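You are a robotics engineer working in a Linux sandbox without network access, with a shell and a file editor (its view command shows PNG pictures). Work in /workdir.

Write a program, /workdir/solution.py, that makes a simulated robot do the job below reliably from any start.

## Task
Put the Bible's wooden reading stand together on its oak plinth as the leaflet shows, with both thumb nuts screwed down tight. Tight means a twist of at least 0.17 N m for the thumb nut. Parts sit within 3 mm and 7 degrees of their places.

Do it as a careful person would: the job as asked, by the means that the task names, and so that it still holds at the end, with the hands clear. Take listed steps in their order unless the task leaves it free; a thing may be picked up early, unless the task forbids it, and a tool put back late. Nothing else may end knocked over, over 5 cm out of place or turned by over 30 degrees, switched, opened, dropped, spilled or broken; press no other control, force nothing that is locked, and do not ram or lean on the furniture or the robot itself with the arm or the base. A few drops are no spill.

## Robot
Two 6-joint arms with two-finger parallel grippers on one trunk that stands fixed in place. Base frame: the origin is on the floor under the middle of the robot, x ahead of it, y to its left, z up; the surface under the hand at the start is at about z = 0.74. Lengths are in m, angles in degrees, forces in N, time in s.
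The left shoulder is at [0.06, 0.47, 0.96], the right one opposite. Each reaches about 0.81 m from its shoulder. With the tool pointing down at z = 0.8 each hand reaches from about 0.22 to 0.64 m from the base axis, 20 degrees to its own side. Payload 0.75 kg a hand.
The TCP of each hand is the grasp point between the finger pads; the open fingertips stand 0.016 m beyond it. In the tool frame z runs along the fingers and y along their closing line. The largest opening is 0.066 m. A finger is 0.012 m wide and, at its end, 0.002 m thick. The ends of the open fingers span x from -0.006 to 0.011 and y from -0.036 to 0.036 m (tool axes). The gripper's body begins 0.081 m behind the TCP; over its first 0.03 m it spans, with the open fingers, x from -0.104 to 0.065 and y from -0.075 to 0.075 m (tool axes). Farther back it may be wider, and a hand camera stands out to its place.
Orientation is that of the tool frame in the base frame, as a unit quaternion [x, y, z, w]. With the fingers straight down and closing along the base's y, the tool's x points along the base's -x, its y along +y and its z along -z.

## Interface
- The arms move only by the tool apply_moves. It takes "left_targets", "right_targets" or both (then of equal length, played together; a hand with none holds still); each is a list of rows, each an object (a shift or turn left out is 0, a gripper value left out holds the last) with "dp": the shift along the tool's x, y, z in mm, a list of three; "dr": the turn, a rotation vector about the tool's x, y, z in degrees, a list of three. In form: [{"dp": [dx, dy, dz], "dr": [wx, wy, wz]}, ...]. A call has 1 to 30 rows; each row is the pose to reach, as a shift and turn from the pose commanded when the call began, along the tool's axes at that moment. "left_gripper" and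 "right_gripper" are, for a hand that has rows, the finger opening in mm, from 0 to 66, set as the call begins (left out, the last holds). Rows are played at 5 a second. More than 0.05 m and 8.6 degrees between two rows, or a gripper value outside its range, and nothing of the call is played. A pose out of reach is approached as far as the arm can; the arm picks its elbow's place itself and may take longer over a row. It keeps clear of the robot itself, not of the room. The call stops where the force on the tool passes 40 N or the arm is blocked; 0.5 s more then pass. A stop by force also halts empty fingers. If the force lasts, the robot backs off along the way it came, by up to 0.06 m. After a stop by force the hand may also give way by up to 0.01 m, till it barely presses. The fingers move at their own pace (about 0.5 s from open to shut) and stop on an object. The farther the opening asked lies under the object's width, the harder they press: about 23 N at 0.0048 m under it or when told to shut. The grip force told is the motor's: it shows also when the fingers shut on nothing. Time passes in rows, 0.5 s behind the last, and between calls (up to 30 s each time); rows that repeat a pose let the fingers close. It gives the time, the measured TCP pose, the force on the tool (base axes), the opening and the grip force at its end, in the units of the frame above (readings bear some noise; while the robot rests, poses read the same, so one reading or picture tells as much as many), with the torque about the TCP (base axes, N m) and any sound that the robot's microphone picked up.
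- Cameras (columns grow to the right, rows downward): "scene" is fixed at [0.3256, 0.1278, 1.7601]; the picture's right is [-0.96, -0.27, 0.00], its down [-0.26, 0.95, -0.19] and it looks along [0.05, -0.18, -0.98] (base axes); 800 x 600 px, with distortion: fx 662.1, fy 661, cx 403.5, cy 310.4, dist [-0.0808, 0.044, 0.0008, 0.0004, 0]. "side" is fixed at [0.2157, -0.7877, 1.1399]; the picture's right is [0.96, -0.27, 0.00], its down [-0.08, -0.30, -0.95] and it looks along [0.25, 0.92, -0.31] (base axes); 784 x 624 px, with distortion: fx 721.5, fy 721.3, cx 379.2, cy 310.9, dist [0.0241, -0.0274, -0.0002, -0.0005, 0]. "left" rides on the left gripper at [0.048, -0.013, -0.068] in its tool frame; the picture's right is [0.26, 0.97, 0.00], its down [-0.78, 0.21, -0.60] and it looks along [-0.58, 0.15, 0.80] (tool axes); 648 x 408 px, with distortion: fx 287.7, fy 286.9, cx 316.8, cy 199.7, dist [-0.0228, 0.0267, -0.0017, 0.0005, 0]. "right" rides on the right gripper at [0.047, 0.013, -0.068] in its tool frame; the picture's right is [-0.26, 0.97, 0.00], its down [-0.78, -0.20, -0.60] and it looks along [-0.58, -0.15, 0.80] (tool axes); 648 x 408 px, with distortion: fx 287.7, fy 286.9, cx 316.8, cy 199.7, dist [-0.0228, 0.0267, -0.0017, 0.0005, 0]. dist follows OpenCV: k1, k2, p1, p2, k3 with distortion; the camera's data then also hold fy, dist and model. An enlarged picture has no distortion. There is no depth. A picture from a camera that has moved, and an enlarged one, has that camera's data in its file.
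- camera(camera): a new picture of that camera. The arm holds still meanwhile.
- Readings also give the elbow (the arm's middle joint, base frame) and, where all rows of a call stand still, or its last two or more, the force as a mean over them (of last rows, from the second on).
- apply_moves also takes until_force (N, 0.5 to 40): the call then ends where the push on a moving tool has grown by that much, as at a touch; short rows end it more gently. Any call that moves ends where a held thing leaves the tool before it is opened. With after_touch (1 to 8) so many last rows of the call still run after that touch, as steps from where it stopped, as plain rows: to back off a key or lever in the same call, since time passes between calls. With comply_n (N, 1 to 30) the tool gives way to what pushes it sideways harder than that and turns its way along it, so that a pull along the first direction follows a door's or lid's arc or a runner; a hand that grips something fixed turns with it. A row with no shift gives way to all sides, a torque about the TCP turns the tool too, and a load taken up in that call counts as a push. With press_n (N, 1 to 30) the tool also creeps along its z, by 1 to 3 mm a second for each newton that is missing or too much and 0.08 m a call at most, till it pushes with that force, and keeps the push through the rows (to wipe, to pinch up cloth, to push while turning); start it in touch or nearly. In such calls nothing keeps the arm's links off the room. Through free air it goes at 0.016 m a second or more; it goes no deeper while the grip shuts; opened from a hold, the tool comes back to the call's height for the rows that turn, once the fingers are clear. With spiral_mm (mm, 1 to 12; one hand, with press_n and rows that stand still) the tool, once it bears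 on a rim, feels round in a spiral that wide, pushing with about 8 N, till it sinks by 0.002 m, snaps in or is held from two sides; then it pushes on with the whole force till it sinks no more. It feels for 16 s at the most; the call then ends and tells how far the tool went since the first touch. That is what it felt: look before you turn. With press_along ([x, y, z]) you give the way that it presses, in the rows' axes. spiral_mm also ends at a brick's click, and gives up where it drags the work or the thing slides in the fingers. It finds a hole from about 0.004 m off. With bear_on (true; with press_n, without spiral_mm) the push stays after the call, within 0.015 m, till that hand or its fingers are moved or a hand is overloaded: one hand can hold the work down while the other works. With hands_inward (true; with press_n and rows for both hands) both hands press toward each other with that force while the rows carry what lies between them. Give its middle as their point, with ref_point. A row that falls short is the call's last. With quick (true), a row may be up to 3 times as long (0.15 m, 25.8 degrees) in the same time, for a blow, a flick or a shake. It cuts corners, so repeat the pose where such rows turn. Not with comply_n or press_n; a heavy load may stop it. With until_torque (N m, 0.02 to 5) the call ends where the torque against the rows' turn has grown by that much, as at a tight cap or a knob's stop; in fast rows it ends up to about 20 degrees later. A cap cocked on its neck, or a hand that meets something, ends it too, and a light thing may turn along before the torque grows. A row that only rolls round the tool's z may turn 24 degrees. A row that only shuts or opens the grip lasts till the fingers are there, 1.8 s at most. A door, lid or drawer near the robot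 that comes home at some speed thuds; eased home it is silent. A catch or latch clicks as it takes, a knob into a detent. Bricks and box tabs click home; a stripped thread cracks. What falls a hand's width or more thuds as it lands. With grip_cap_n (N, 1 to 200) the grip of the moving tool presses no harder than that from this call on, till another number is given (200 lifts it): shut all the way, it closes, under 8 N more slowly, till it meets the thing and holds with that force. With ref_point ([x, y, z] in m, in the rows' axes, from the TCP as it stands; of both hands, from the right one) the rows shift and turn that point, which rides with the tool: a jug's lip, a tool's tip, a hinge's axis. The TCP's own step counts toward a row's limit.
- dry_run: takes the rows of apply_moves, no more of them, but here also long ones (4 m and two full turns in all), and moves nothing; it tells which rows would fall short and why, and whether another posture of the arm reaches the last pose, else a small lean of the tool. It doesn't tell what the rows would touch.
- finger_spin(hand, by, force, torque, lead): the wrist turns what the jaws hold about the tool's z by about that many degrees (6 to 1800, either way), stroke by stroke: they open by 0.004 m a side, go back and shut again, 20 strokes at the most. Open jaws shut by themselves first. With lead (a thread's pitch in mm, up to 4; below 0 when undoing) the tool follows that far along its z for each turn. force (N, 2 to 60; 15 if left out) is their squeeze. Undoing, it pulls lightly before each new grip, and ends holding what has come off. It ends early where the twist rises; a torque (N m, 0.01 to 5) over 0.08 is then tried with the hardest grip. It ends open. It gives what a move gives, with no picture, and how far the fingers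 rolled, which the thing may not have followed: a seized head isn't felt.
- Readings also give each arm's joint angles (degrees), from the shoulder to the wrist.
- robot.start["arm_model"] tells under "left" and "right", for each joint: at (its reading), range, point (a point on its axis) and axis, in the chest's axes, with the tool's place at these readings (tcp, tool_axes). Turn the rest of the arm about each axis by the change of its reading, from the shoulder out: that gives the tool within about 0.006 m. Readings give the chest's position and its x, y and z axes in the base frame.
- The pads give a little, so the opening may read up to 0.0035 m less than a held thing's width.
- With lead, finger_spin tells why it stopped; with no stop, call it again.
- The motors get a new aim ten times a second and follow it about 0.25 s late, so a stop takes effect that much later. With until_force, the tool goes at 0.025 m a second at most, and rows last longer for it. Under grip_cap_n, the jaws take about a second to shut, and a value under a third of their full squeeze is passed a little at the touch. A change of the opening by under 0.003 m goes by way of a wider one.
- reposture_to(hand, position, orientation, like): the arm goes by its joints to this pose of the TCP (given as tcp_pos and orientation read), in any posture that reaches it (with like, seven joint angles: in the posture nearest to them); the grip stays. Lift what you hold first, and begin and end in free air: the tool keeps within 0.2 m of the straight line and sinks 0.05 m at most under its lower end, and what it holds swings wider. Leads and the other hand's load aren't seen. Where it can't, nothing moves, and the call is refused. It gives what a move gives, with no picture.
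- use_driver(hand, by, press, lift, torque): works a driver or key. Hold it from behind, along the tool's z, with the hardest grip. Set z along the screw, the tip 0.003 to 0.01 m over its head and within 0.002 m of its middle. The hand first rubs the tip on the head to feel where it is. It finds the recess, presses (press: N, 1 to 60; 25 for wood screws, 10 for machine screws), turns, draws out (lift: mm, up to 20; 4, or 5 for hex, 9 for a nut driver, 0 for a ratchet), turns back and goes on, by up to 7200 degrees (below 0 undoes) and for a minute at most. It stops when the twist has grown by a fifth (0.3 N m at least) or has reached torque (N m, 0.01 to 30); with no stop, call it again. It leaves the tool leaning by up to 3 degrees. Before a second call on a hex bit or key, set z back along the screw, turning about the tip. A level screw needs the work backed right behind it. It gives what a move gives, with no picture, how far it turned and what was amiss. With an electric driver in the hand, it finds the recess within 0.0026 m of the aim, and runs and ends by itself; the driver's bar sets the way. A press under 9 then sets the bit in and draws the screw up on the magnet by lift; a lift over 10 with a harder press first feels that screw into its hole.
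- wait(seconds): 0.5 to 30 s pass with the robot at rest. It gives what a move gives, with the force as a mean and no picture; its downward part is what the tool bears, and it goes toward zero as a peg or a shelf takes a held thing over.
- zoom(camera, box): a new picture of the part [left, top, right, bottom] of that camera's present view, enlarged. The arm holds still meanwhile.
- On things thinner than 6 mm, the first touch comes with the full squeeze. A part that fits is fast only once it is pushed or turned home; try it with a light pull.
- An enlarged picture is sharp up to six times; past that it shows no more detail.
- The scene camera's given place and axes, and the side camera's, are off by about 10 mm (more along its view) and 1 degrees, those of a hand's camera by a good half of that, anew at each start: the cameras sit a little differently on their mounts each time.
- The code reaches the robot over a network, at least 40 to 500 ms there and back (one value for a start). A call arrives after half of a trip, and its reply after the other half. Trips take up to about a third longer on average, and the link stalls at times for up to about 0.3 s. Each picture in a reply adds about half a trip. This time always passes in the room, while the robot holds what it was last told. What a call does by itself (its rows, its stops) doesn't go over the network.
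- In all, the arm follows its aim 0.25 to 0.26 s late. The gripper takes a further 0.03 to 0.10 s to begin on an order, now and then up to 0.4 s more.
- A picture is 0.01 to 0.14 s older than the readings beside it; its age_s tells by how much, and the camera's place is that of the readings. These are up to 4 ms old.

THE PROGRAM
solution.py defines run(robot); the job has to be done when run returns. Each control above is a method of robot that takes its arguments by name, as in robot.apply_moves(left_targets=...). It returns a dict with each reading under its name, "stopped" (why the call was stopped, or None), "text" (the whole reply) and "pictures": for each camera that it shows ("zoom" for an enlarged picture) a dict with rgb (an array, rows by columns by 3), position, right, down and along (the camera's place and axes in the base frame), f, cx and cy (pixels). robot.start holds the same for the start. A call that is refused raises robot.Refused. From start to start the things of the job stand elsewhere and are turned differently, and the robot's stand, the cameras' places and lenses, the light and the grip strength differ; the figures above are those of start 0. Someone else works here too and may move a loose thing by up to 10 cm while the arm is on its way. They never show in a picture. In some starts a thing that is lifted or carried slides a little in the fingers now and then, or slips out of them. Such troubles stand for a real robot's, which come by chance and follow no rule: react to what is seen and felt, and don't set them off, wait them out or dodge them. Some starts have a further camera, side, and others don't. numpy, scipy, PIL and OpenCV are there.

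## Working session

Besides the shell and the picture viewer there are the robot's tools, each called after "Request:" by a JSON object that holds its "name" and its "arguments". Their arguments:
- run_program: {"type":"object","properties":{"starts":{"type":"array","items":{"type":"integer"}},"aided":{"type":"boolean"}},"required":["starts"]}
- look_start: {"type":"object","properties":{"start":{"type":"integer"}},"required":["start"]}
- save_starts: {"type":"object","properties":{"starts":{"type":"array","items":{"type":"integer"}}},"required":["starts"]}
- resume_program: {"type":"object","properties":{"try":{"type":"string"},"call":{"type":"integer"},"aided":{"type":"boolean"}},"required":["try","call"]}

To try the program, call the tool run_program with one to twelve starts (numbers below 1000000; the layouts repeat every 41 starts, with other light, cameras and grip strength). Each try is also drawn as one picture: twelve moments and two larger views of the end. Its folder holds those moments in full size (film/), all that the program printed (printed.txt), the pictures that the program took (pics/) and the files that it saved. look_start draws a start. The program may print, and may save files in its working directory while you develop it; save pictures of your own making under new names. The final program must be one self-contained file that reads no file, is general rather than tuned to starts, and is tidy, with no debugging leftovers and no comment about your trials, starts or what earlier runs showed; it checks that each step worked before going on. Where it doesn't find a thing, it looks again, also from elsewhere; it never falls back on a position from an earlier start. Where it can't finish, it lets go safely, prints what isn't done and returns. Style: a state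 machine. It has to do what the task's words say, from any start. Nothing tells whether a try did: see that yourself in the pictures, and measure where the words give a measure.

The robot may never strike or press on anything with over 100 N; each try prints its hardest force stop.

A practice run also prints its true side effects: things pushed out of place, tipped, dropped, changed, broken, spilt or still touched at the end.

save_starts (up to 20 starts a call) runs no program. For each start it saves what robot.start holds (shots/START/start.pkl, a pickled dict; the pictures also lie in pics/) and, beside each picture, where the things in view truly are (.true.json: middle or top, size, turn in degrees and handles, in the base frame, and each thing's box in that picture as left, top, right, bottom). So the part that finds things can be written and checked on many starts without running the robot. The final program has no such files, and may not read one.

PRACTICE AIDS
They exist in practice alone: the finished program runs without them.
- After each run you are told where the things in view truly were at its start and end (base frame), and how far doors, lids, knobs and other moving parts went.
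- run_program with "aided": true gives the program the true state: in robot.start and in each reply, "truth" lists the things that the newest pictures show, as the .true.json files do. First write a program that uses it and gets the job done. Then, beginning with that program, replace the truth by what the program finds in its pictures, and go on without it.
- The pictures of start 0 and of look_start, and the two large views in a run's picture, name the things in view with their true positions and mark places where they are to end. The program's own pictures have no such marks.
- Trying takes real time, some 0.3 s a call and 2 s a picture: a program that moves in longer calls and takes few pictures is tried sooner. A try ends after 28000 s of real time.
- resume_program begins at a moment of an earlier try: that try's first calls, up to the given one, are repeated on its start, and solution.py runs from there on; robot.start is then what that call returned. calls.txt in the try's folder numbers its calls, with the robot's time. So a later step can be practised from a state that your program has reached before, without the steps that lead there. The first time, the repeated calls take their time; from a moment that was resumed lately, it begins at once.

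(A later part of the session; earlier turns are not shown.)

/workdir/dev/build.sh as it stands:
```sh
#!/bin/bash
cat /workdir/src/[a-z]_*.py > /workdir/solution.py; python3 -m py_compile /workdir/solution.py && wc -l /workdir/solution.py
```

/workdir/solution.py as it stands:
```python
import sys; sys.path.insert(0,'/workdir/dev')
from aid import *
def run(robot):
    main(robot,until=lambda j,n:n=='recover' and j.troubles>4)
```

```bash
cd /workdir/runs; for s in 40 81; do grep -n -A28 "draw_near" 049_start$s/log.txt | cut -c1-230 | head -50; echo; done
```

```text
391:== #365 561s/542s draw_near si
392-   #366 564s n4 r [ 532.3 -212.6  927.9] F[ 3  2 -6] o32.5 tz-0.01 
393-   #367 568s n16 r [ 309.9 -560.4 1035.9] F[ 8 -2  3] o32.5 tz0.01 
394-   #368 572s n20 l [587.4 178.6 843.6] F[-4  3  2] o28.3 tz0.10 left_gripper=28.8 
395-  L369 l ok 1.4s BL128:0.90/0.9(1 -14 0) si29:0.76/1.0(3 -15 1) pe107:0.96/1.0(2 -14 -0) pe105:0.87/0.9(1 -14 0)
396-   #370 574s n5 l [598.6 180.1 800.5] F[-15  10   3] o28.3 tz0.12 
397-  L371 l ok 1.0s BL97:0.85/1.0(1 -13 0) pe83:0.93/1.0(2 -14 0) pe105:0.91/0.9(2 -14 1)
398-   #372 576s n3 l [604.  181.2 788. ] F[-15   9   3] o28.3 tz-0.06 
399-   #373 577s n2 l [606.8 181.2 784.1] F[-8  5  4] o28.3 tz0.08 
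400-   #374 578s n2 l [607.8 181.4 784.2] F[-8  5  4] o28.3 tz0.08 
401-   #375 579s n2 l [607.  182.6 779.9] F[-18  12   2] o28.3 tz-0.06 
402-   #376 580s n2 l [607.7 181.8 780. ] F[-1 -1  3] o11.5 tz0.11 left_gripper=0.0 
403-   #377 582s n5 l [591.1 199.4 779.9] F[ 19 -14  -6] o11.5 tz0.12 
404-  L379 l ok 3.1s BL233:0.92/0.9(3 -15 0) CR161:0.94/0.9 ra243:0.87/0.9(3 -16 -0) ra56:0.90/0.8(3 -16 -0) si153:0.85/1.0(3 -15 1) pe17:0.87/0.9(3 -15 1)
405-   #380 584s n2 l [590.8 199.8 780. ] F[10 -7 -6] o11.5 tz-0.07 
406-   #381 586s n2 l [591.2 200.4 779.6] F[ 16 -10  -6] o28.5 tz0.16 left_gripper=28.8 
407-   #382 588s n7 l [575.6 199.8 824.3] F[ 17 -11  -7] o28.5 tz-0.13 
408-  L384 l ok 2.7s BL266:0.92/0.9(4 -14 0) CR162:0.94/0.9 ra232:0.88/0.9(3 -16 -0) ra48:0.88/0.8(4 -16 -0) si159:0.86/1.0(4 -14 1) pe95:0.96/0.9(2 -14 0) pe110:0.89/0.8(3 -15 1)
409-== #384 588s/567s route si
410-== #384 588s/567s approach si l[0 -10 66 t59 c3.1]
411-   #385 590s n3 l [574.4 202.3 849.4] F[ 0 -1 -8] o28.5 tz-0.13 
412-   #386 593s n8 l [567.7  57.1 854.3] F[-11  14   4] o31.5 tz-0.22 left_gripper=32.0 
413-  L388 l ok 2.5s BL252:0.94/1.0(4 -14 0) CR45:0.94/0.8(3 -16 0) si164:0.76/1.0(4 -14 1) pe171:0.83/0.9(2 -14 0) pe167:0.72/0.9(3 -14 0)
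414-== #388 593s/572s pick si
415-   #389 596s n5 l [603.7  66.  836.6] F[-5  5  4] o31.5 tz0.37 
416-  L390 l ok 1.1s BL84:0.96/0.8(4 -14 0) si94:0.64/0.9(5 -14 1) pe101:0.75/0.9(3 -14 -0) pe17:0.26/0.9(3 -15 0)
417-   #391 597s n3 l [616.8  69.4 828.9] F[-15  15   5] o31.5 tz0.20 
418-   #392 598s n2 l [618.9  69.4 826.9] F[-11  11   5] o31.5 tz0.21 
419-   #393 599s n2 l [620.9  67.8 825.3] F[-16  18   6] o31.5 tz-0.37 

382:== #357 556s/534s draw_near si
383-   #358 560s n4 r [ 520.2 -218.8  922.8] F[ 6  3 -6] o32.1 tz-0.02 
384-   #359 564s n16 r [ 312.8 -567.7 1036.8] F[ 9 -4  3] o32.1 tz-0.01 
385-   #360 565s n2 r [ 313.8 -568.2 1030.3] F[0 1 5] o32.1 tz-0.01 
386-   #361 569s n20 l [584.5 173.4 844.7] F[-16  10   2] o29.0 tz0.09 left_gripper=28.8 
387-   #362 570s n2 l [589.  177.1 838.9] F[ 3 -4  5] o29.0 tz0.13 
388-  L363 l ok 1.1s BL96:0.89/0.9(2 -8 0) si14:0.85/1.0(2 -8 1) pe109:0.92/0.9(3 -8 -0) pe102:0.90/0.8(2 -8 0)
389-   #364 572s n4 l [598.4 181.7 800.6] F[-17  11   3] o29.0 tz0.09 
390-  L365 l ok 1.2s BL84:0.86/0.9(2 -8 0) pe82:0.90/1.0(3 -8 -0) pe105:0.92/0.9(2 -8 -0)
391-   #366 574s n2 l [601.9 181.7 789.2] F[-16  11   4] o29.0 tz0.14 
392-   #367 575s n2 l [604.5 182.6 785.9] F[-16  10   3] o29.0 tz0.15 
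393-   #368 576s n2 l [606.8 180.  782.9] F[-18  10   3] o29.0 tz0.03 
394-   #369 577s n2 l [607.2 180.2 782.8] F[-16  10   4] o11.4 tz0.06 left_gripper=0.0 
395-   #370 579s n5 l [590.2 198.5 782.7] F[ 19 -13  -5] o11.4 tz0.17 
396-  L372 l ok 3.3s BL151:0.88/0.9(2 -9 0) CR198:0.87/0.9 ra168:0.93/0.8(2 -9 0) ra118:0.94/0.9(2 -8 0) si182:0.89/1.0(3 -9 0) pe9:0.97/0.9(2 -8 -0)
397-   #373 582s n2 l [589.9 198.9 782.8] F[11 -8 -5] o11.4 tz0.02 
398-   #374 583s n2 l [590.  200.4 782. ] F[ 16 -11  -5] o28.6 tz0.16 left_gripper=28.8 
399-   #375 585s n7 l [574.6 198.8 827. ] F[ 17 -11  -7] o28.6 tz-0.11 
400-  L377 l ok 2.8s BL158:0.87/0.9(3 -8 0) CR171:0.89/0.9 ra161:0.95/0.8(2 -9 0) ra114:0.95/0.9(2 -8 0) si138:0.90/1.0(3 -8 0) pe99:0.92/0.9(3 -8 -0) pe105:0.91/0.8(2 -9 -0)
401-== #377 585s/559s route si
402-== #377 585s/560s approach si l[0 -10 66 t59 c3.6]
403-   #378 588s n3 l [573.8 200.2 842.9] F[ 0 -1 -8] o28.6 tz-0.12 
404-   #379 590s n8 l [571.8  60.  854.9] F[-13  14   5] o31.5 tz0.23 left_gripper=32.0 
405-  L381 l ok 2.9s BL298:0.90/0.9(3 -8 0) CR102:0.73/0.9(2 -8 1) ra53:0.97/0.9(2 -9 0) si255:0.82/1.0(3 -8 0) pe170:0.84/0.9(3 -8 -0) pe154:0.73/0.9(2 -9 -0)
406-== #381 590s/565s pick si
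407-   #382 594s n4 l [603.8  66.6 836.2] F[-14  16   5] o31.5 tz0.21 
408-  L383 l ok 0.9s BL79:0.95/0.8(3 -8 0) si89:0.71/1.0(3 -8 0) pe101:0.84/0.9(3 -8 -0)
409-   #384 595s n3 l [615.7  68.5 829.3] F[-14  17   5] o31.5 tz-0.19 
410-   #385 596s n2 l [618.9  67.4 827.2] F[-15  18   6] o31.5 tz-0.28 
```

View /workdir/runs/049_start81/film.png

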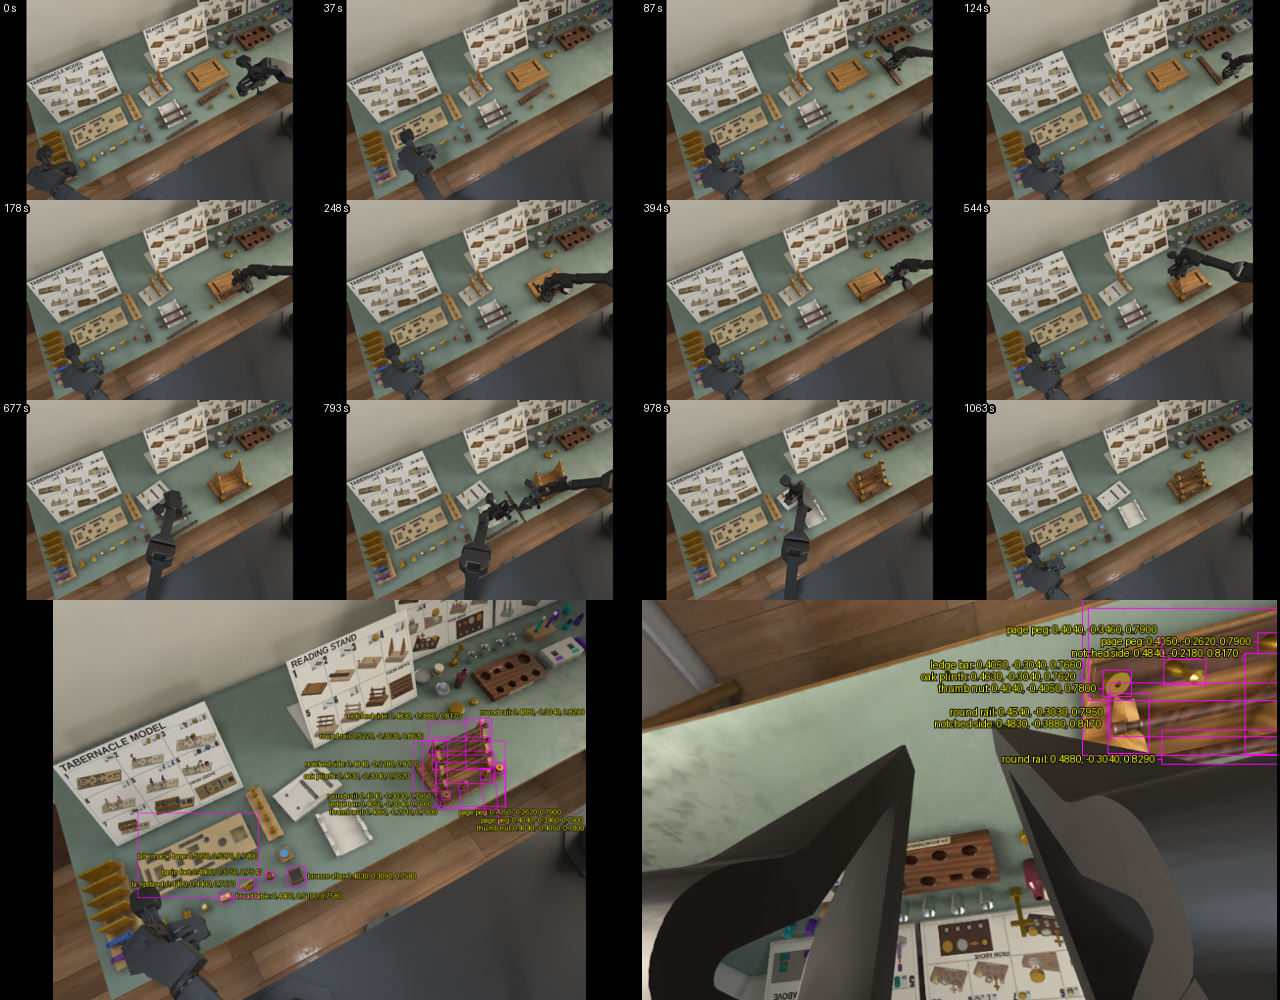

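```bash
cd /workdir/dev; ./build.sh; cp ../solution.py clean_ctx15_a.py; ls ../runs | sed 's/.*start//' | sort -n | uniq | tr '\n' ' '
```

```text
2617 /workdir/solution.py
0 2 3 4 5 7 8 9 11 14 21 32 35 37 40 41 42 43 44 45 46 47 48 49 50 51 52 53 54 56 57 58 59 60 61 62 63 64 65 66 67 68 69 70 71 72 73 74 75 76 77 78 79 80 81 82 83 84 85 86 87 88 89 90 91 92 93 
```

Request:
{"name": "run_program", "arguments": {"starts": [94,95,96,97,98,99,100,101,102,103,104,122]}}

```text
start 94: the program ran to its end; ended at 1058 s after 650 calls; force stops 0; side effects: none; picture: runs/050_start94/film.png
truly, at the start (base frame, m): oak plinth middle [0.519, -0.123, 0.762], turned -82.0 degrees; notched side middle [0.581, 0.13, 0.816], turned -90.0 degrees; page peg middle [0.552, 0.195, 0.775], turned -90.0 degrees; notched side middle [0.581, 0.07, 0.816], turned -90.0 degrees; page peg middle [0.608, 0.195, 0.775], turned -90.0 degrees; round rail middle [0.309, 0.134, 0.76], turned -85.0 degrees; round rail middle [0.538, 0.291, 0.748], turned 169.0 degrees; round rail middle [0.404, 0.142, 0.76], turned -85.0 degrees; ledge bar middle [0.384, -0.107, 0.747], turned -89.0 degrees; thumb nut middle [0.246, -0.24, 0.747], turned 36.0 degrees; thumb nut middle [0.308, -0.221, 0.747], turned -122.0 degrees; rail cradle middle [0.357, 0.138, 0.75], turned -85.0 degrees; pillar middle [0.454, 0.359, 0.786], turned -90.0 degrees; wash basin middle [0.377, 0.359, 0.757], turned -90.0 degrees; bronze altar middle [0.303, 0.359, 0.758], turned -97.0 degrees; basin rest middle [0.377, 0.359, 0.747], turned -90.0 degrees
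truly, at the end (base frame, m): oak plinth middle [0.413, -0.246, 0.762], turned -83.0 degrees; notched side middle [0.424, -0.159, 0.817], turned -83.0 degrees; page peg middle [0.351, -0.211, 0.79], turned -173.0 degrees; notched side middle [0.444, -0.328, 0.817], turned -83.0 degrees; page peg middle [0.362, -0.294, 0.79], turned 158.0 degrees; round rail middle [0.439, -0.244, 0.829], turned -83.0 degrees; round rail middle [0.472, -0.238, 0.863], turned 97.0 degrees; round rail middle [0.406, -0.248, 0.795], turned -83.0 degrees; ledge bar middle [0.356, -0.253, 0.766], turned 97.0 degrees; thumb nut middle [0.368, -0.354, 0.78], turned 172.0 degrees; thumb nut middle [0.343, -0.152, 0.78], turned -79.0 degrees; bread table middle [0.34, 0.56, 0.758], turned -94.0 degrees; lampstand middle [0.34, 0.49, 0.767], turned -84.0 degrees; basin foot middle [0.34, 0.425, 0.754], turned -90.0 degrees; tabernacle base middle [0.495, 0.587, 0.749], turned -90.0 degrees; bronze altar middle [0.303, 0.359, 0.758], turned -97.0 degrees
The thumb nut is tight at 0.31 N m.
The thumb nut is tight at 0.36 N m.
The reading stand is together.

start 95: the program ran to its end; ended at 1646 s after 886 calls; force stops 0; side effects: st rail1 on the floor; picture: runs/050_start95/film.png
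truly, at the start (base frame, m): oak plinth middle [0.54, -0.101, 0.762], turned -96.0 degrees; notched side middle [0.608, 0.195, 0.816], turned -102.0 degrees; page peg middle [0.593, 0.265, 0.775], turned -102.0 degrees; notched side middle [0.595, 0.136, 0.816], turned -102.0 degrees; page peg middle [0.648, 0.253, 0.775], turned -102.0 degrees; round rail middle [0.359, 0.191, 0.76], turned -112.0 degrees; round rail middle [0.317, 0.208, 0.748], turned 77.0 degrees; round rail middle [0.448, 0.155, 0.76], turned -112.0 degrees; ledge bar middle [0.392, -0.126, 0.747], turned -83.0 degrees; thumb nut middle [0.316, -0.035, 0.747], turned 58.0 degrees; thumb nut middle [0.307, -0.123, 0.747], turned -32.0 degrees; rail cradle middle [0.403, 0.173, 0.75], turned -112.0 degrees; bronze altar middle [0.353, 0.409, 0.758], turned -97.0 degrees; wash basin middle [0.427, 0.409, 0.757], turned -90.0 degrees; pillar middle [0.504, 0.409, 0.786], turned -90.0 degrees; basin rest middle [0.427, 0.409, 0.747], turned -90.0 degrees
truly, at the end (base frame, m): oak plinth middle [0.437, -0.26, 0.762], turned -99.0 degrees; notched side middle [0.445, -0.347, 0.817], turned -99.0 degrees; page peg middle [0.593, 0.265, 0.775], turned -102.0 degrees; notched side middle [0.471, -0.179, 0.817], turned -99.0 degrees; page peg middle [0.647, 0.253, 0.775], turned -102.0 degrees; round rail middle [0.464, -0.264, 0.829], turned -99.0 degrees; round rail middle [-0.171, 0.471, 0.008], turned -34.0 degrees; round rail middle [0.43, -0.258, 0.795], turned 81.0 degrees; ledge bar middle [0.38, -0.251, 0.766], turned -99.0 degrees; thumb nut middle [0.364, -0.352, 0.78], turned 74.0 degrees; thumb nut middle [0.396, -0.151, 0.78], turned -128.0 degrees; lampstand middle [0.39, 0.54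, 0.767], turned -84.0 degrees; bread table middle [0.39, 0.61, 0.758], turned -94.0 degrees; basin foot middle [0.39, 0.475, 0.754], turned -90.0 degrees; bronze altar middle [0.353, 0.409, 0.758], turned -97.0 degrees; wash basin middle [0.427, 0.409, 0.757], turned -90.0 degrees
Trouble: the right camera does not show the ledge bar where it should be
The thumb nut is tight at 0.35 N m.
Trouble: the thumb nut has slipped from the fingers
The thumb nut is tight at 0.31 N m.
Trouble: the left camera does not show the round rail where it should be
Trouble: the round rail is not to be found
Trouble: the round rail is not to be found
Trouble: the round rail is not to be found
Trouble: the round rail is not to be found
Trouble: the round rail is not to be found
Trouble: the round rail is not to be found
Not done: round rail, page peg, page peg (the round rail is not to be found).

start 96: the program ran to its end; ended at 1193 s after 679 calls; force stops 0; side effects: none; picture: runs/050_start96/film.png
truly, at the start (base frame, m): oak plinth middle [0.535, -0.274, 0.762], turned 90.0 degrees; notched side middle [0.536, 0.056, 0.816], turned -80.0 degrees; page peg middle [0.496, 0.115, 0.775], turned -80.0 degrees; notched side middle [0.546, -0.003, 0.816], turned -80.0 degrees; page peg middle [0.551, 0.125, 0.775], turned -80.0 degrees; round rail middle [0.274, 0.024, 0.748], turned 90.0 degrees; round rail middle [0.306, -0.347, 0.748], turned 113.0 degrees; round rail middle [0.421, 0.023, 0.76], turned -90.0 degrees; ledge bar middle [0.383, -0.295, 0.747], turned -100.0 degrees; thumb nut middle [0.364, -0.119, 0.747], turned -10.0 degrees; thumb nut middle [0.252, 0.0, 0.747], turned 143.0 degrees; rail cradle middle [0.373, 0.023, 0.75], turned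 -90.0 degrees; parts block middle [0.534, 0.061, 0.749], turned -80.0 degrees; wash basin middle [0.377, 0.259, 0.757], turned -90.0 degrees; bronze altar middle [0.303, 0.259, 0.758], turned -97.0 degrees; pillar middle [0.454, 0.259, 0.786], turned -90.0 degrees
truly, at the end (base frame, m): oak plinth middle [0.45, -0.312, 0.762], turned 93.0 degrees; notched side middle [0.425, -0.228, 0.817], turned 93.0 degrees; page peg middle [0.51, -0.351, 0.79], turned 138.0 degrees; notched side middle [0.434, -0.397, 0.817], turned 93.0 degrees; page peg middle [0.506, -0.267, 0.79], turned -130.0 degrees; round rail middle [0.425, -0.313, 0.829], turned -87.0 degrees; round rail middle [0.39, -0.314, 0.863], turned 93.0 degrees; round rail middle [0.458, -0.311, 0.795], turned 93.0 degrees; ledge bar middle [0.508, -0.309, 0.766], turned 93.0 degrees; thumb nut middle [0.513, -0.41, 0.78], turned 31.0 degrees; thumb nut middle [0.502, -0.207, 0.78], turned -1.0 degrees; bread table middle [0.34, 0.46, 0.758], turned -94.0 degrees; lampstand middle [0.34, 0.39, 0.767], turned -84.0 degrees; tabernacle base middle [0.495, 0.487, 0.749], turned -90.0 degrees; basin foot middle [0.34, 0.325, 0.754], turned -90.0 degrees; flask cap middle [0.565, -0.565, 0.748], turned 90.0 degrees
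Trouble: the right camera does not show the round rail where it should be
The thumb nut is tight at 0.35 N m.
The thumb nut is tight at 0.34 N m.
Trouble: the notched side has slid in the fingers
The reading stand is together.

start 97: the program ran to its end; ended at 1505 s after 757 calls; force stops 0; side effects: none; picture: runs/050_start97/film.png
truly, at the start (base frame, m): oak plinth middle [0.536, -0.088, 0.762], turned -98.0 degrees; notched side middle [0.555, 0.173, 0.816], turned -78.0 degrees; page peg middle [0.513, 0.231, 0.775], turned -78.0 degrees; notched side middle [0.567, 0.114, 0.816], turned -78.0 degrees; page peg middle [0.567, 0.242, 0.775], turned -78.0 degrees; round rail middle [0.323, 0.223, 0.76], turned -61.0 degrees; round rail middle [0.364, 0.247, 0.76], turned -61.0 degrees; round rail middle [0.274, -0.103, 0.748], turned -92.0 degrees; ledge bar middle [0.384, -0.084, 0.747], turned -94.0 degrees; thumb nut middle [0.32, -0.138, 0.747], turned -142.0 degrees; thumb nut middle [0.321, -0.088, 0.747], turned 153.0 degrees; rail cradle middle [0.364, 0.247, 0.75], turned -61.0 degrees; pillar middle [0.454, 0.409, 0.786], turned -90.0 degrees; wash basin middle [0.377, 0.409, 0.757], turned -90.0 degrees; bronze altar middle [0.303, 0.409, 0.758], turned -97.0 degrees; basin rest middle [0.377, 0.409, 0.747], turned -90.0 degrees
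truly, at the end (base frame, m): oak plinth middle [0.394, -0.217, 0.762], turned -100.0 degrees; notched side middle [0.4, -0.304, 0.817], turned -100.0 degrees; page peg middle [0.344, -0.166, 0.79], turned -159.0 degrees; notched side middle [0.428, -0.136, 0.817], turned -100.0 degrees; page peg middle [0.33, -0.248, 0.79], turned 36.0 degrees; round rail middle [0.419, -0.221, 0.829], turned -100.0 degrees; round rail middle [0.452, -0.226, 0.863], turned -100.0 degrees; round rail middle [0.386, -0.215, 0.795], turned -100.0 degrees; ledge bar middle [0.337, -0.207, 0.766], turned -100.0 degrees; thumb nut middle [0.354, -0.107, 0.78], turned 131.0 degrees; thumb nut middle [0.319, -0.308, 0.78], turned -179.0 degrees; lampstand middle [0.34, 0.54, 0.767], turned -84.0 degrees; bread table middle [0.34, 0.61, 0.758], turned -94.0 degrees; basin foot middle [0.34, 0.475, 0.754], turned -90.0 degrees; bronze altar middle [0.303, 0.409, 0.758], turned -97.0 degrees; wash basin middle [0.377, 0.409, 0.757], turned -90.0 degrees
The thumb nut is tight at 0.31 N m.
The thumb nut is tight at 0.33 N m.
Trouble: the notched side has left the left hand
The reading stand is together.

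start 98: the program ran to its end; ended at 1059 s after 601 calls; force stops 0; side effects: none; picture: runs/050_start98/film.png
truly, at the start (base frame, m): oak plinth middle [0.548, -0.241, 0.762], turned -85.0 degrees; notched side middle [0.563, 0.087, 0.816], turned -102.0 degrees; page peg middle [0.548, 0.157, 0.775], turned -102.0 degrees; notched side middle [0.55, 0.028, 0.816], turned -102.0 degrees; page peg middle [0.603, 0.145, 0.775], turned -102.0 degrees; round rail middle [0.34, 0.085, 0.76], turned -101.0 degrees; round rail middle [0.387, 0.076, 0.76], turned -101.0 degrees; round rail middle [0.434, 0.066, 0.76], turned -101.0 degrees; ledge bar middle [0.362, -0.27, 0.747], turned -68.0 degrees; thumb nut middle [0.277, -0.095, 0.747], turned 130.0 degrees; thumb nut middle [0.267, -0.343, 0.747], turned 164.0 degrees; bread table middle [0.34, 0.46, 0.758], turned -94.0 degrees; tabernacle base middle [0.495, 0.487, 0.749], turned -90.0 degrees; lampstand middle [0.34, 0.39, 0.767], turned -84.0 degrees; basin foot middle [0.34, 0.325, 0.754], turned -90.0 degrees; tabernacle leaflet middle [0.734, 0.487, 0.873], turned -90.0 degrees
truly, at the end (base frame, m): oak plinth middle [0.473, -0.287, 0.762], turned -89.0 degrees; notched side middle [0.496, -0.372, 0.817], turned -88.0 degrees; page peg middle [0.414, -0.247, 0.79], turned 17.0 degrees; notched side middle [0.492, -0.202, 0.817], turned -89.0 degrees; page peg middle [0.416, -0.33, 0.79], turned 31.0 degrees; round rail middle [0.533, -0.285, 0.863], turned 91.0 degrees; round rail middle [0.499, -0.287, 0.829], turned -89.0 degrees; round rail middle [0.465, -0.288, 0.795], turned -89.0 degrees; ledge bar middle [0.415, -0.289, 0.766], turned 92.0 degrees; thumb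 nut middle [0.412, -0.187, 0.78], turned 47.0 degrees; thumb nut middle [0.417, -0.391, 0.78], turned -127.0 degrees; bread table middle [0.34, 0.46, 0.758], turned -94.0 degrees; lampstand middle [0.34, 0.39, 0.767], turned -84.0 degrees; tabernacle base middle [0.495, 0.487, 0.749], turned -90.0 degrees; flask cap middle [0.565, -0.565, 0.748], turned 90.0 degrees; tin lid middle [0.565, -0.49, 0.749], turned 90.0 degrees
The thumb nut is tight at 0.36 N m.
The thumb nut is tight at 0.34 N m.
The reading stand is together.

start 99: the program ran to its end; ended at 1100 s after 744 calls; force stops 0; side effects: none; picture: runs/050_start99/film.png
truly, at the start (base frame, m): oak plinth middle [0.582, -0.107, 0.762], turned -87.0 degrees; notched side middle [0.616, 0.132, 0.816], turned -85.0 degrees; page peg middle [0.581, 0.194, 0.775], turned -85.0 degrees; notched side middle [0.621, 0.072, 0.816], turned -85.0 degrees; page peg middle [0.637, 0.199, 0.775], turned -85.0 degrees; round rail middle [0.313, -0.034, 0.748], turned -82.0 degrees; round rail middle [0.412, 0.169, 0.76], turned -93.0 degrees; round rail middle [0.46, 0.166, 0.76], turned -93.0 degrees; ledge bar middle [0.424, -0.118, 0.747], turned -94.0 degrees; thumb nut middle [0.316, -0.212, 0.747], turned 137.0 degrees; thumb nut middle [0.318, -0.164, 0.747], turned 87.0 degrees; rail cradle middle [0.412, 0.169, 0.75], turned -93.0 degrees; bronze altar middle [0.353, 0.359, 0.758], turned -97.0 degrees; wash basin middle [0.427, 0.359, 0.757], turned -90.0 degrees; basin rest middle [0.427, 0.359, 0.747], turned -90.0 degrees; pillar middle [0.504, 0.359, 0.786], turned -90.0 degrees
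truly, at the end (base frame, m): oak plinth middle [0.468, -0.291, 0.762], turned -89.0 degrees; notched side middle [0.487, -0.206, 0.817], turned -89.0 degrees; page peg middle [0.41, -0.25, 0.79], turned 32.0 degrees; notched side middle [0.49, -0.376, 0.817], turned -89.0 degrees; page peg middle [0.412, -0.334, 0.79], turned 61.0 degrees; round rail middle [0.46, -0.291, 0.795], turned -89.0 degrees; round rail middle [0.527, -0.291, 0.863], turned -89.0 degrees; round rail middle [0.494, -0.29, 0.829], turned -89.0 degrees; ledge bar middle [0.411, -0.292, 0.766], turned -89.0 degrees; thumb nut middle [0.412, -0.394, 0.78], turned 159.0 degrees; thumb nut middle [0.408, -0.19, 0.78], turned -30.0 degrees; bread table middle [0.39, 0.56, 0.758], turned -94.0 degrees; lampstand middle [0.39, 0.49, 0.767], turned -84.0 degrees; basin foot middle [0.39, 0.425, 0.754], turned -90.0 degrees; bronze altar middle [0.353, 0.359, 0.758], turned -97.0 degrees; tabernacle base middle [0.545, 0.587, 0.749], turned -90.0 degrees
The thumb nut is tight at 0.32 N m.
The thumb nut is tight at 0.41 N m.
Trouble: the notched side has slid in the fingers
Trouble: the right camera does not show the round rail where it should be
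The reading stand is together.

start 100: the program ran to its end; ended at 1029 s after 673 calls; force stops 0; side effects: none; picture: runs/050_start100/film.png
truly, at the start (base frame, m): oak plinth middle [0.552, -0.153, 0.762], turned -88.0 degrees; notched side middle [0.605, 0.154, 0.816], turned -75.0 degrees; page peg middle [0.56, 0.209, 0.775], turned -75.0 degrees; notched side middle [0.62, 0.095, 0.816], turned -75.0 degrees; page peg middle [0.615, 0.223, 0.775], turned -75.0 degrees; round rail middle [0.481, 0.289, 0.748], turned -180.0 degrees; round rail middle [0.327, 0.084, 0.748], turned -83.0 degrees; round rail middle [0.48, 0.126, 0.76], turned -95.0 degrees; ledge bar middle [0.412, -0.098, 0.747], turned -97.0 degrees; thumb nut middle [0.327, -0.148, 0.747], turned 93.0 degrees; thumb nut middle [0.316, 0.006, 0.747], turned -80.0 degrees; rail cradle middle [0.432, 0.13, 0.75], turned -95.0 degrees; bronze altar middle [0.353, 0.359, 0.758], turned -97.0 degrees; wash basin middle [0.427, 0.359, 0.757], turned -90.0 degrees; basin rest middle [0.427, 0.359, 0.747], turned -90.0 degrees; pillar middle [0.504, 0.359, 0.786], turned -90.0 degrees
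truly, at the end (base frame, m): oak plinth middle [0.426, -0.26, 0.762], turned -91.0 degrees; notched side middle [0.449, -0.175, 0.817], turned -91.0 degrees; page peg middle [0.369, -0.216, 0.79], turned 60.0 degrees; notched side middle [0.446, -0.345, 0.817], turned -91.0 degrees; page peg middle [0.368, -0.3, 0.79], turned 135.0 degrees; round rail middle [0.486, -0.26, 0.863], turned -91.0 degrees; round rail middle [0.452, -0.26, 0.829], turned 89.0 degrees; round rail middle [0.419, -0.26, 0.795], turned -91.0 degrees; ledge bar middle [0.369, -0.258, 0.766], turned 89.0 degrees; thumb nut middle [0.37, -0.157, 0.78], turned 10.0 degrees; thumb nut middle [0.367, -0.361, 0.78], turned -50.0 degrees; lampstand middle [0.39, 0.49, 0.767], turned -84.0 degrees; bread table middle [0.39, 0.56, 0.758], turned -94.0 degrees; basin foot middle [0.39, 0.425, 0.754], turned -90.0 degrees; bronze altar middle [0.353, 0.359, 0.758], turned -97.0 degrees; wash basin middle [0.427, 0.359, 0.757], turned -90.0 degrees
The thumb nut is tight at 0.38 N m.
The thumb nut is tight at 0.34 N m.
The reading stand is together.

start 101: the program ran to its end; ended at 968 s after 614 calls; force stops 0; side effects: none; picture: runs/050_start101/film.png
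truly, at the start (base frame, m): oak plinth middle [0.546, -0.107, 0.762], turned -96.0 degrees; notched side middle [0.544, 0.185, 0.816], turned -75.0 degrees; page peg middle [0.499, 0.24, 0.775], turned -75.0 degrees; notched side middle [0.56, 0.127, 0.816], turned -75.0 degrees; page peg middle [0.553, 0.255, 0.775], turned -75.0 degrees; round rail middle [0.326, 0.162, 0.76], turned -88.0 degrees; round rail middle [0.276, 0.157, 0.748], turned 89.0 degrees; round rail middle [0.421, 0.166, 0.76], turned -88.0 degrees; ledge bar middle [0.387, -0.202, 0.747], turned -86.0 degrees; thumb nut middle [0.281, -0.075, 0.747], turned 79.0 degrees; thumb nut middle [0.316, -0.179, 0.747], turned -162.0 degrees; bread table middle [0.34, 0.56, 0.758], turned -94.0 degrees; lampstand middle [0.34, 0.49, 0.767], turned -84.0 degrees; tabernacle base middle [0.495, 0.587, 0.749], turned -90.0 degrees; basin foot middle [0.34, 0.425, 0.754], turned -90.0 degrees; rail cradle middle [0.374, 0.164, 0.75], turned -88.0 degrees
truly, at the end (base frame, m): oak plinth middle [0.402, -0.24, 0.762], turned -97.0 degrees; notched side middle [0.411, -0.327, 0.817], turned -97.0 degrees; page peg middle [0.35, -0.191, 0.79], turned 171.0 degrees; notched side middle [0.433, -0.158, 0.817], turned -97.0 degrees; page peg middle [0.34, -0.274, 0.79], turned 159.0 degrees; round rail middle [0.427, -0.243, 0.829], turned 83.0 degrees; round rail middle [0.461, -0.248, 0.863], turned 83.0 degrees; round rail middle [0.394, -0.239, 0.795], turned -97.0 degrees; ledge bar middle [0.345, -0.233, 0.766], turned 83.0 degrees; thumb nut middle [0.357, -0.132, 0.78], turned -18.0 degrees; thumb nut middle [0.331, -0.334, 0.78], turned 171.0 degrees; bread table middle [0.34, 0.56, 0.758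], turned -94.0 degrees; lampstand middle [0.34, 0.49, 0.767], turned -84.0 degrees; basin foot middle [0.34, 0.425, 0.754], turned -90.0 degrees; tabernacle base middle [0.495, 0.587, 0.749], turned -90.0 degrees; bronze altar middle [0.303, 0.359, 0.758], turned -97.0 degrees
The thumb nut is tight at 0.36 N m.
The thumb nut is tight at 0.34 N m.
The reading stand is together.

start 102: the program ran to its end; ended at 1130 s after 685 calls; force stops 0; side effects: none; picture: runs/050_start102/film.png
truly, at the start (base frame, m): oak plinth middle [0.526, -0.134, 0.762], turned -105.0 degrees; notched side middle [0.561, 0.13, 0.816], turned -94.0 degrees; page peg middle [0.537, 0.197, 0.775], turned -94.0 degrees; notched side middle [0.557, 0.071, 0.816], turned -94.0 degrees; page peg middle [0.593, 0.193, 0.775], turned -94.0 degrees; round rail middle [0.269, 0.181, 0.748], turned 91.0 degrees; round rail middle [0.399, 0.188, 0.76], turned -105.0 degrees; round rail middle [0.446, 0.176, 0.76], turned -105.0 degrees; ledge bar middle [0.356, -0.067, 0.747], turned -84.0 degrees; thumb nut middle [0.273, -0.141, 0.747], turned 106.0 degrees; thumb nut middle [0.276, -0.077, 0.747], turned 106.0 degrees; rail cradle middle [0.399, 0.188, 0.75], turned -105.0 degrees; wash basin middle [0.377, 0.359, 0.757], turned -90.0 degrees; bronze altar middle [0.303, 0.359, 0.758], turned -97.0 degrees; pillar middle [0.454, 0.359, 0.786], turned -90.0 degrees; basin rest middle [0.377, 0.359, 0.747], turned -90.0 degrees
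truly, at the end (base frame, m): oak plinth middle [0.398, -0.202, 0.762], turned -106.0 degrees; notched side middle [0.395, -0.29, 0.817], turned -106.0 degrees; page peg middle [0.354, -0.146, 0.79], turned 150.0 degrees; notched side middle [0.441, -0.126, 0.817], turned -106.0 degrees; page peg middle [0.331, -0.226, 0.79], turned 30.0 degrees; round rail middle [0.455, -0.219, 0.863], turned -106.0 degrees; round rail middle [0.423, -0.21, 0.829], turned 74.0 degrees; round rail middle [0.391, -0.201, 0.795], turned -106.0 degrees; ledge bar middle [0.343, -0.186, 0.766], turned -106.0 degrees; thumb nut middle [0.314, -0.285, 0.78], turned 91.0 degrees; thumb nut middle [0.37, -0.088, 0.78], turned 4.0 degrees; bread table middle [0.34, 0.56, 0.758], turned -94.0 degrees; lampstand middle [0.34, 0.49, 0.767], turned -84.0 degrees; basin foot middle [0.34, 0.425, 0.754], turned -90.0 degrees; tabernacle base middle [0.495, 0.587, 0.749], turned -90.0 degrees; bronze altar middle [0.303, 0.359, 0.758], turned -97.0 degrees
The thumb nut is tight at 0.32 N m.
The thumb nut is tight at 0.33 N m.
The reading stand is together.

start 103: the program ran to its end; ended at 1313 s after 872 calls; force stops 0; side effects: none; picture: runs/050_start103/film.png
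truly, at the start (base frame, m): oak plinth middle [0.562, -0.265, 0.762], turned 94.0 degrees; notched side middle [0.591, 0.04, 0.816], turned -90.0 degrees; page peg middle [0.562, 0.105, 0.775], turned -90.0 degrees; notched side middle [0.591, -0.02, 0.816], turned -90.0 degrees; page peg middle [0.618, 0.105, 0.775], turned -90.0 degrees; round rail middle [0.534, 0.197, 0.748], turned -6.0 degrees; round rail middle [0.42, 0.045, 0.76], turned -90.0 degrees; round rail middle [0.324, -0.04, 0.748], turned 82.0 degrees; ledge bar middle [0.437, -0.237, 0.747], turned -89.0 degrees; thumb nut middle [0.374, -0.246, 0.747], turned -87.0 degrees; thumb nut middle [0.312, -0.337, 0.747], turned -151.0 degrees; bread table middle [0.39, 0.46, 0.758], turned -94.0 degrees; tabernacle base middle [0.545, 0.487, 0.749], turned -90.0 degrees; lampstand middle [0.39, 0.39, 0.767], turned -84.0 degrees; basin foot middle [0.39, 0.325, 0.754], turned -90.0 degrees
truly, at the end (base frame, m): oak plinth middle [0.482, -0.308, 0.762], turned 92.0 degrees; notched side middle [0.464, -0.393, 0.817], turned 92.0 degrees; page peg middle [0.542, -0.348, 0.79], turned -177.0 degrees; notched side middle [0.459, -0.223, 0.817], turned 92.0 degrees; page peg middle [0.54, -0.264, 0.79], turned -147.0 degrees; round rail middle [0.422, -0.309, 0.863], turned -88.0 degrees; round rail middle [0.49, -0.307, 0.795], turned -88.0 degrees; round rail middle [0.457, -0.308, 0.829], turned -88.0 degrees; ledge bar middle [0.541, -0.306, 0.766], turned -88.0 degrees; thumb nut middle [0.537, -0.204, 0.78], turned 135.0 degrees; thumb nut middle [0.543, -0.408, 0.78], turned -85.0 degrees; bread table middle [0.39, 0.46, 0.758], turned -94.0 degrees; lampstand middle [0.39, 0.39, 0.767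], turned -84.0 degrees; tabernacle base middle [0.545, 0.487, 0.749], turned -90.0 degrees; basin foot middle [0.39, 0.325, 0.754], turned -90.0 degrees; flask cap middle [0.615, -0.565, 0.748], turned 90.0 degrees
The thumb nut is tight at 0.32 N m.
The thumb nut is tight at 0.31 N m.
Trouble: the round rail does not go into its place
Trouble: the right hand has not got the page peg
The reading stand is together.

start 104: the program ran to its end; ended at 1105 s after 692 calls; force stops 0; side effects: none; picture: runs/050_start104/film.png
truly, at the start (base frame, m): oak plinth middle [0.521, -0.132, 0.762], turned -100.0 degrees; notched side middle [0.562, 0.145, 0.816], turned -99.0 degrees; page peg middle [0.544, 0.214, 0.775], turned -99.0 degrees; notched side middle [0.553, 0.086, 0.816], turned -99.0 degrees; page peg middle [0.599, 0.205, 0.775], turned -99.0 degrees; round rail middle [0.332, 0.188, 0.76], turned -95.0 degrees; round rail middle [0.38, 0.184, 0.76], turned -95.0 degrees; round rail middle [0.428, 0.18, 0.76], turned -95.0 degrees; ledge bar middle [0.36, -0.064, 0.747], turned -77.0 degrees; thumb nut middle [0.282, -0.007, 0.747], turned -26.0 degrees; thumb nut middle [0.457, 0.036, 0.747], turned -77.0 degrees; rail cradle middle [0.38, 0.184, 0.75], turned -95.0 degrees; bronze altar middle [0.303, 0.359, 0.758], turned -97.0 degrees; wash basin middle [0.377, 0.359, 0.757], turned -90.0 degrees; basin rest middle [0.377, 0.359, 0.747], turned -90.0 degrees; pillar middle [0.454, 0.359, 0.786], turned -90.0 degrees
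truly, at the end (base frame, m): oak plinth middle [0.388, -0.217, 0.762], turned -101.0 degrees; notched side middle [0.392, -0.304, 0.817], turned -101.0 degrees; page peg middle [0.339, -0.164, 0.79], turned 126.0 degrees; notched side middle [0.425, -0.137, 0.817], turned -101.0 degrees; page peg middle [0.322, -0.247, 0.79], turned 139.0 degrees; round rail middle [0.446, -0.228, 0.863], turned -101.0 degrees; round rail middle [0.413, -0.221, 0.829], turned -101.0 degrees; round rail middle [0.38, -0.215, 0.795], turned -101.0 degrees; ledge bar middle [0.331, -0.205, 0.766], turned -101.0 degrees; thumb nut middle [0.35, -0.106, 0.78], turned -124.0 degrees; thumb nut middle [0.311, -0.306, 0.78], turned 94.0 degrees; bread table middle [0.34, 0.56, 0.758], turned -94.0 degrees; lampstand middle [0.34, 0.49, 0.767], turned -84.0 degrees; basin foot middle [0.34, 0.425, 0.754], turned -90.0 degrees; tabernacle base middle [0.495, 0.587, 0.749], turned -90.0 degrees; wash basin middle [0.377, 0.359, 0.757], turned -90.0 degrees
The thumb nut is tight at 0.37 N m.
The thumb nut is tight at 0.34 N m.
Trouble: the left camera does not show the page peg where it should be
The reading stand is together.

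start 122: the program ran to its end; ended at 1045 s after 691 calls; force stops 0; side effects: none; picture: runs/050_start122/film.png
truly, at the start (base frame, m): oak plinth middle [0.601, -0.222, 0.762], turned -88.0 degrees; notched side middle [0.649, 0.132, 0.816], turned -79.0 degrees; page peg middle [0.608, 0.19, 0.775], turned -79.0 degrees; notched side middle [0.66, 0.073, 0.816], turned -79.0 degrees; page peg middle [0.663, 0.201, 0.775], turned -79.0 degrees; round rail middle [0.423, 0.118, 0.76], turned -91.0 degrees; round rail middle [0.471, 0.117, 0.76], turned -91.0 degrees; round rail middle [0.355, 0.108, 0.748], turned -86.0 degrees; ledge bar middle [0.465, -0.188, 0.747], turned -83.0 degrees; thumb nut middle [0.396, -0.119, 0.747], turned -169.0 degrees; thumb nut middle [0.396, -0.285, 0.747], turned 151.0 degrees; bread table middle [0.44, 0.51, 0.758], turned -94.0 degrees; lampstand middle [0.44, 0.44, 0.767], turned -84.0 degrees; tabernacle base middle [0.595, 0.537, 0.749], turned -90.0 degrees; basin foot middle [0.44, 0.375, 0.754], turned -90.0 degrees; tin lid middle [0.665, -0.44, 0.749], turned 90.0 degrees
truly, at the end (base frame, m): oak plinth middle [0.463, -0.295, 0.762], turned -89.0 degrees; notched side middle [0.483, -0.21, 0.817], turned -90.0 degrees; page peg middle [0.404, -0.254, 0.79], turned 121.0 degrees; notched side middle [0.484, -0.38, 0.817], turned -90.0 degrees; page peg middle [0.405, -0.339, 0.79], turned 45.0 degrees; round rail middle [0.489, -0.294, 0.829], turned 90.0 degrees; round rail middle [0.454, -0.295, 0.795], turned 90.0 degrees; round rail middle [0.522, -0.296, 0.863], turned -90.0 degrees; ledge bar middle [0.404, -0.297, 0.766], turned 90.0 degrees; thumb nut middle [0.404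, -0.194, 0.78], turned 45.0 degrees; thumb nut middle [0.406, -0.398, 0.78], turned -175.0 degrees; bread table middle [0.44, 0.51, 0.758], turned -94.0 degrees; lampstand middle [0.44, 0.44, 0.767], turned -84.0 degrees; basin foot middle [0.44, 0.375, 0.754], turned -90.0 degrees; bronze altar middle [0.403, 0.309, 0.758], turned -97.0 degrees; tabernacle base middle [0.595, 0.537, 0.749], turned -90.0 degrees
The thumb nut is tight at 0.32 N m.
The thumb nut is tight at 0.34 N m.
The reading stand is together.
```

View /workdir/runs/050_start95/film.png

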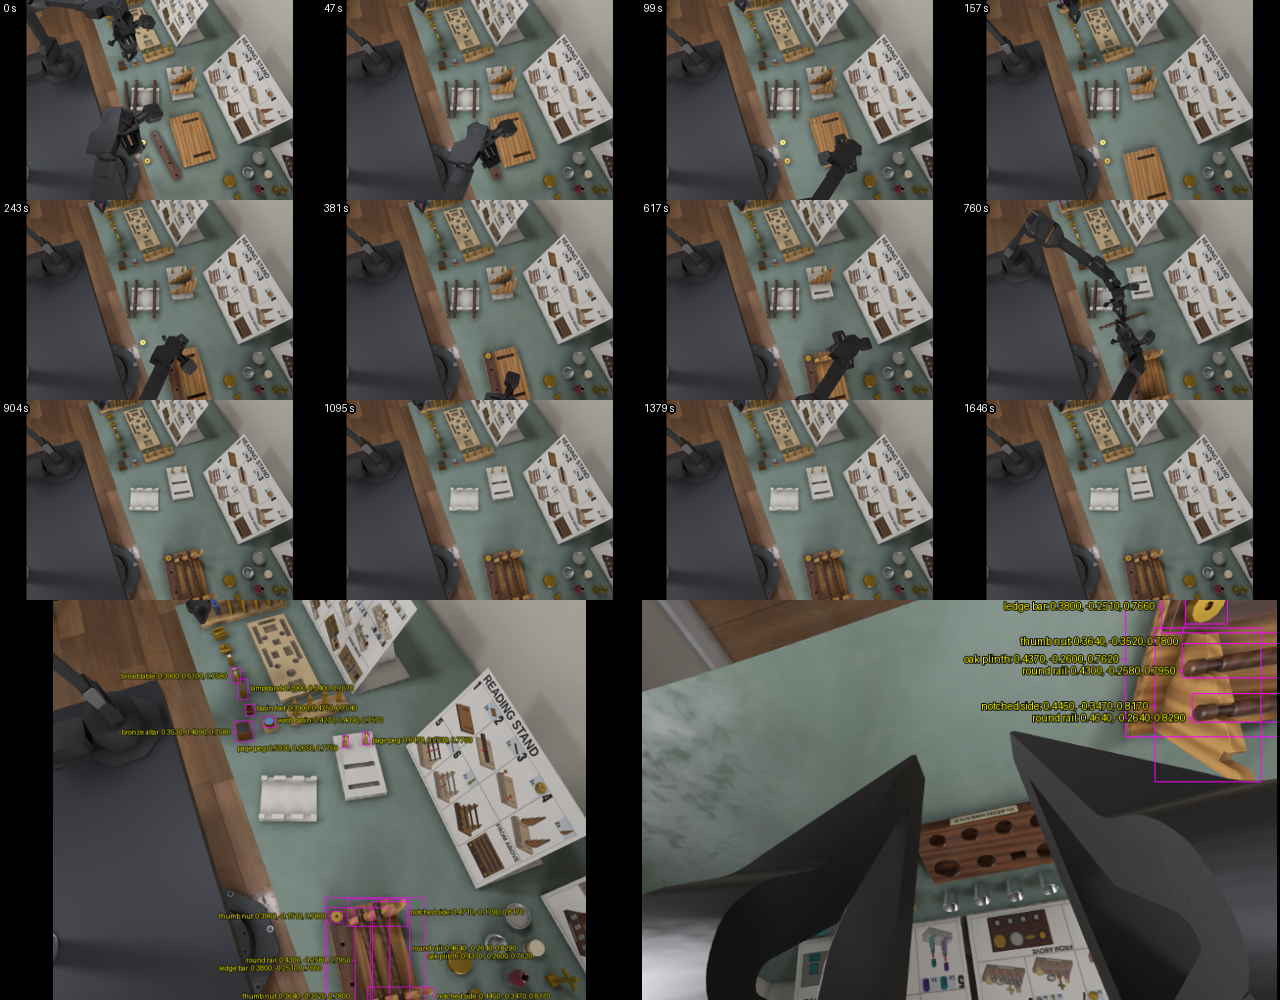

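```bash
cd /workdir; cp solution.py dev/fallback_050.py; ls runs/050_start95; wc -l runs/050_start95/calls.txt; sed -n 1,5p runs/050_start95/calls.txt | cut -c1-250; cat dev/pic.py; cat runs/050_start95/printed.txt
```

```text
calls.txt
film
film.png
pics
printed.txt
solution.py
886 runs/050_start95/calls.txt
1 3.3 s apply_moves
2 7.8 s apply_moves
3 8.0 s camera
4 9.0 s zoom
5 10.5 s zoom
import cv2,glob,numpy as np,sys
def pic(run,n):
    d=glob.glob('/workdir/runs/%s*'%run)[0]
    calls=[int(l.split()[0]) for l in open(d+'/calls.txt') if l.split()[-1] in('camera','zoom')]
    F=sorted((f for f in glob.glob(d+'/pics/*.png') if not f.split('/')[-1].startswith('000')),key=lambda f:int(f.split('/')[-1].split('_')[0]))
    k=next(i for i,c in enumerate(calls) if c>=n)
    return F[k],len(F),len(calls),calls[k]
if __name__=='__main__':
    ims=[]
    for a in sys.argv[1:]:
        r,n=a.split(':'); f=pic(r,int(n)); print(a,f); im=cv2.resize(cv2.imread(f[0]),(648,408)); cv2.putText(im,a,(5,20),0,.6,(0,255,255),2); ims.append(im)
    ims+=[np.zeros_like(ims[0])]*(-len(ims)%3)
    cv2.imwrite('/tmp/m.png',np.vstack([np.hstack(ims[i:i+3]) for i in range(0,len(ims),3)]))
Trouble: the right camera does not show the ledge bar where it should be
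The thumb nut is tight at 0.35 N m.
Trouble: the thumb nut has slipped from the fingers
The thumb nut is tight at 0.31 N m.
Trouble: the left camera does not show the round rail where it should be
Trouble: the round rail is not to be found
Trouble: the round rail is not to be found
Trouble: the round rail is not to be found
Trouble: the round rail is not to be found
Trouble: the round rail is not to be found
Trouble: the round rail is not to be found
Not done: round rail, page peg, page peg (the round rail is not to be found).
```

```bash
cd /workdir/dev; awk '$2>755 && $2<935' ../runs/050_start95/calls.txt | awk '{printf "%s:%s:%s ", $1,$2,substr($4,1,1)}'; echo; ls ../runs/050_start95/film
```

```text
449:755.8:a 450:756.0:c 451:757.7:a 452:758.8:a 453:759.9:a 454:761.0:a 455:762.3:a 456:763.3:a 457:764.6:a 458:767.5:a 459:768.6:a 460:773.0:a 461:773.1:c 462:780.0:a 463:781.1:a 464:782.4:a 465:782.6:c 466:782.8:z 467:785.1:a 468:785.2:c 469:785.5:z 470:787.5:a 471:788.6:a 472:789.7:a 473:791.2:a 474:792.7:a 475:794.1:a 476:795.6:a 477:796.9:a 478:797.1:c 479:798.4:a 480:799.7:a 481:801.8:a 482:802.0:c 483:802.2:z 484:808.6:a 485:812.5:a 486:812.7:c 487:813.0:z 488:815.5:a 489:815.7:c 490:817.2:a 491:818.3:a 492:819.4:a 493:820.9:a 494:823.0:a 495:823.1:c 496:829.6:a 497:829.8:c 498:834.9:a 499:835.1:c 500:835.3:z 501:839.9:a 502:840.1:c 503:841.7:a 504:842.8:a 505:843.9:a 506:845.0:a 507:846.2:a 508:847.3:a 509:848.6:a 510:851.5:a 511:852.6:a 512:857.1:a 513:857.3:c 514:862.7:a 515:864.0:a 516:864.2:c 517:864.4:z 518:867.2:a 519:867.4:c 520:867.6:z 521:870.0:a 522:871.1:a 523:872.2:a 524:873.7:a 525:875.2:a 526:876.7:a 527:878.2:a 528:879.5:a 529:879.7:c 530:880.9:a 531:882.2:a 532:884.3:a 533:884.5:c 534:884.8:z 535:889.4:a 536:892.9:a 537:897.2:a 538:897.4:c 539:897.7:z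 540:903.4:a 541:903.5:c 542:903.9:z 543:904.6:z 544:905.3:z 545:906.0:z 546:906.7:z 547:907.7:z 548:908.5:z 549:912.7:a 550:912.9:c 551:913.5:c 552:917.9:a 553:918.0:c 554:918.6:c 555:921.4:a 556:925.4:a 557:925.6:c 558:926.6:c 559:931.2:a 560:931.4:c 561:932.3:c 
00_0s.png
01_47s.png
02_99s.png
03_157s.png
04_243s.png
05_381s.png
06_617s.png
07_760s.png
08_904s.png
09_1095s.png
10_1379s.png
11_1646s.png
```

```bash
cd /workdir/dev; python3 pic.py 050_start95:486 050_start95:489 050_start95:495 050_start95:497 050_start95:502 050_start95:538 >/dev/null
```

```text
(no output)
```

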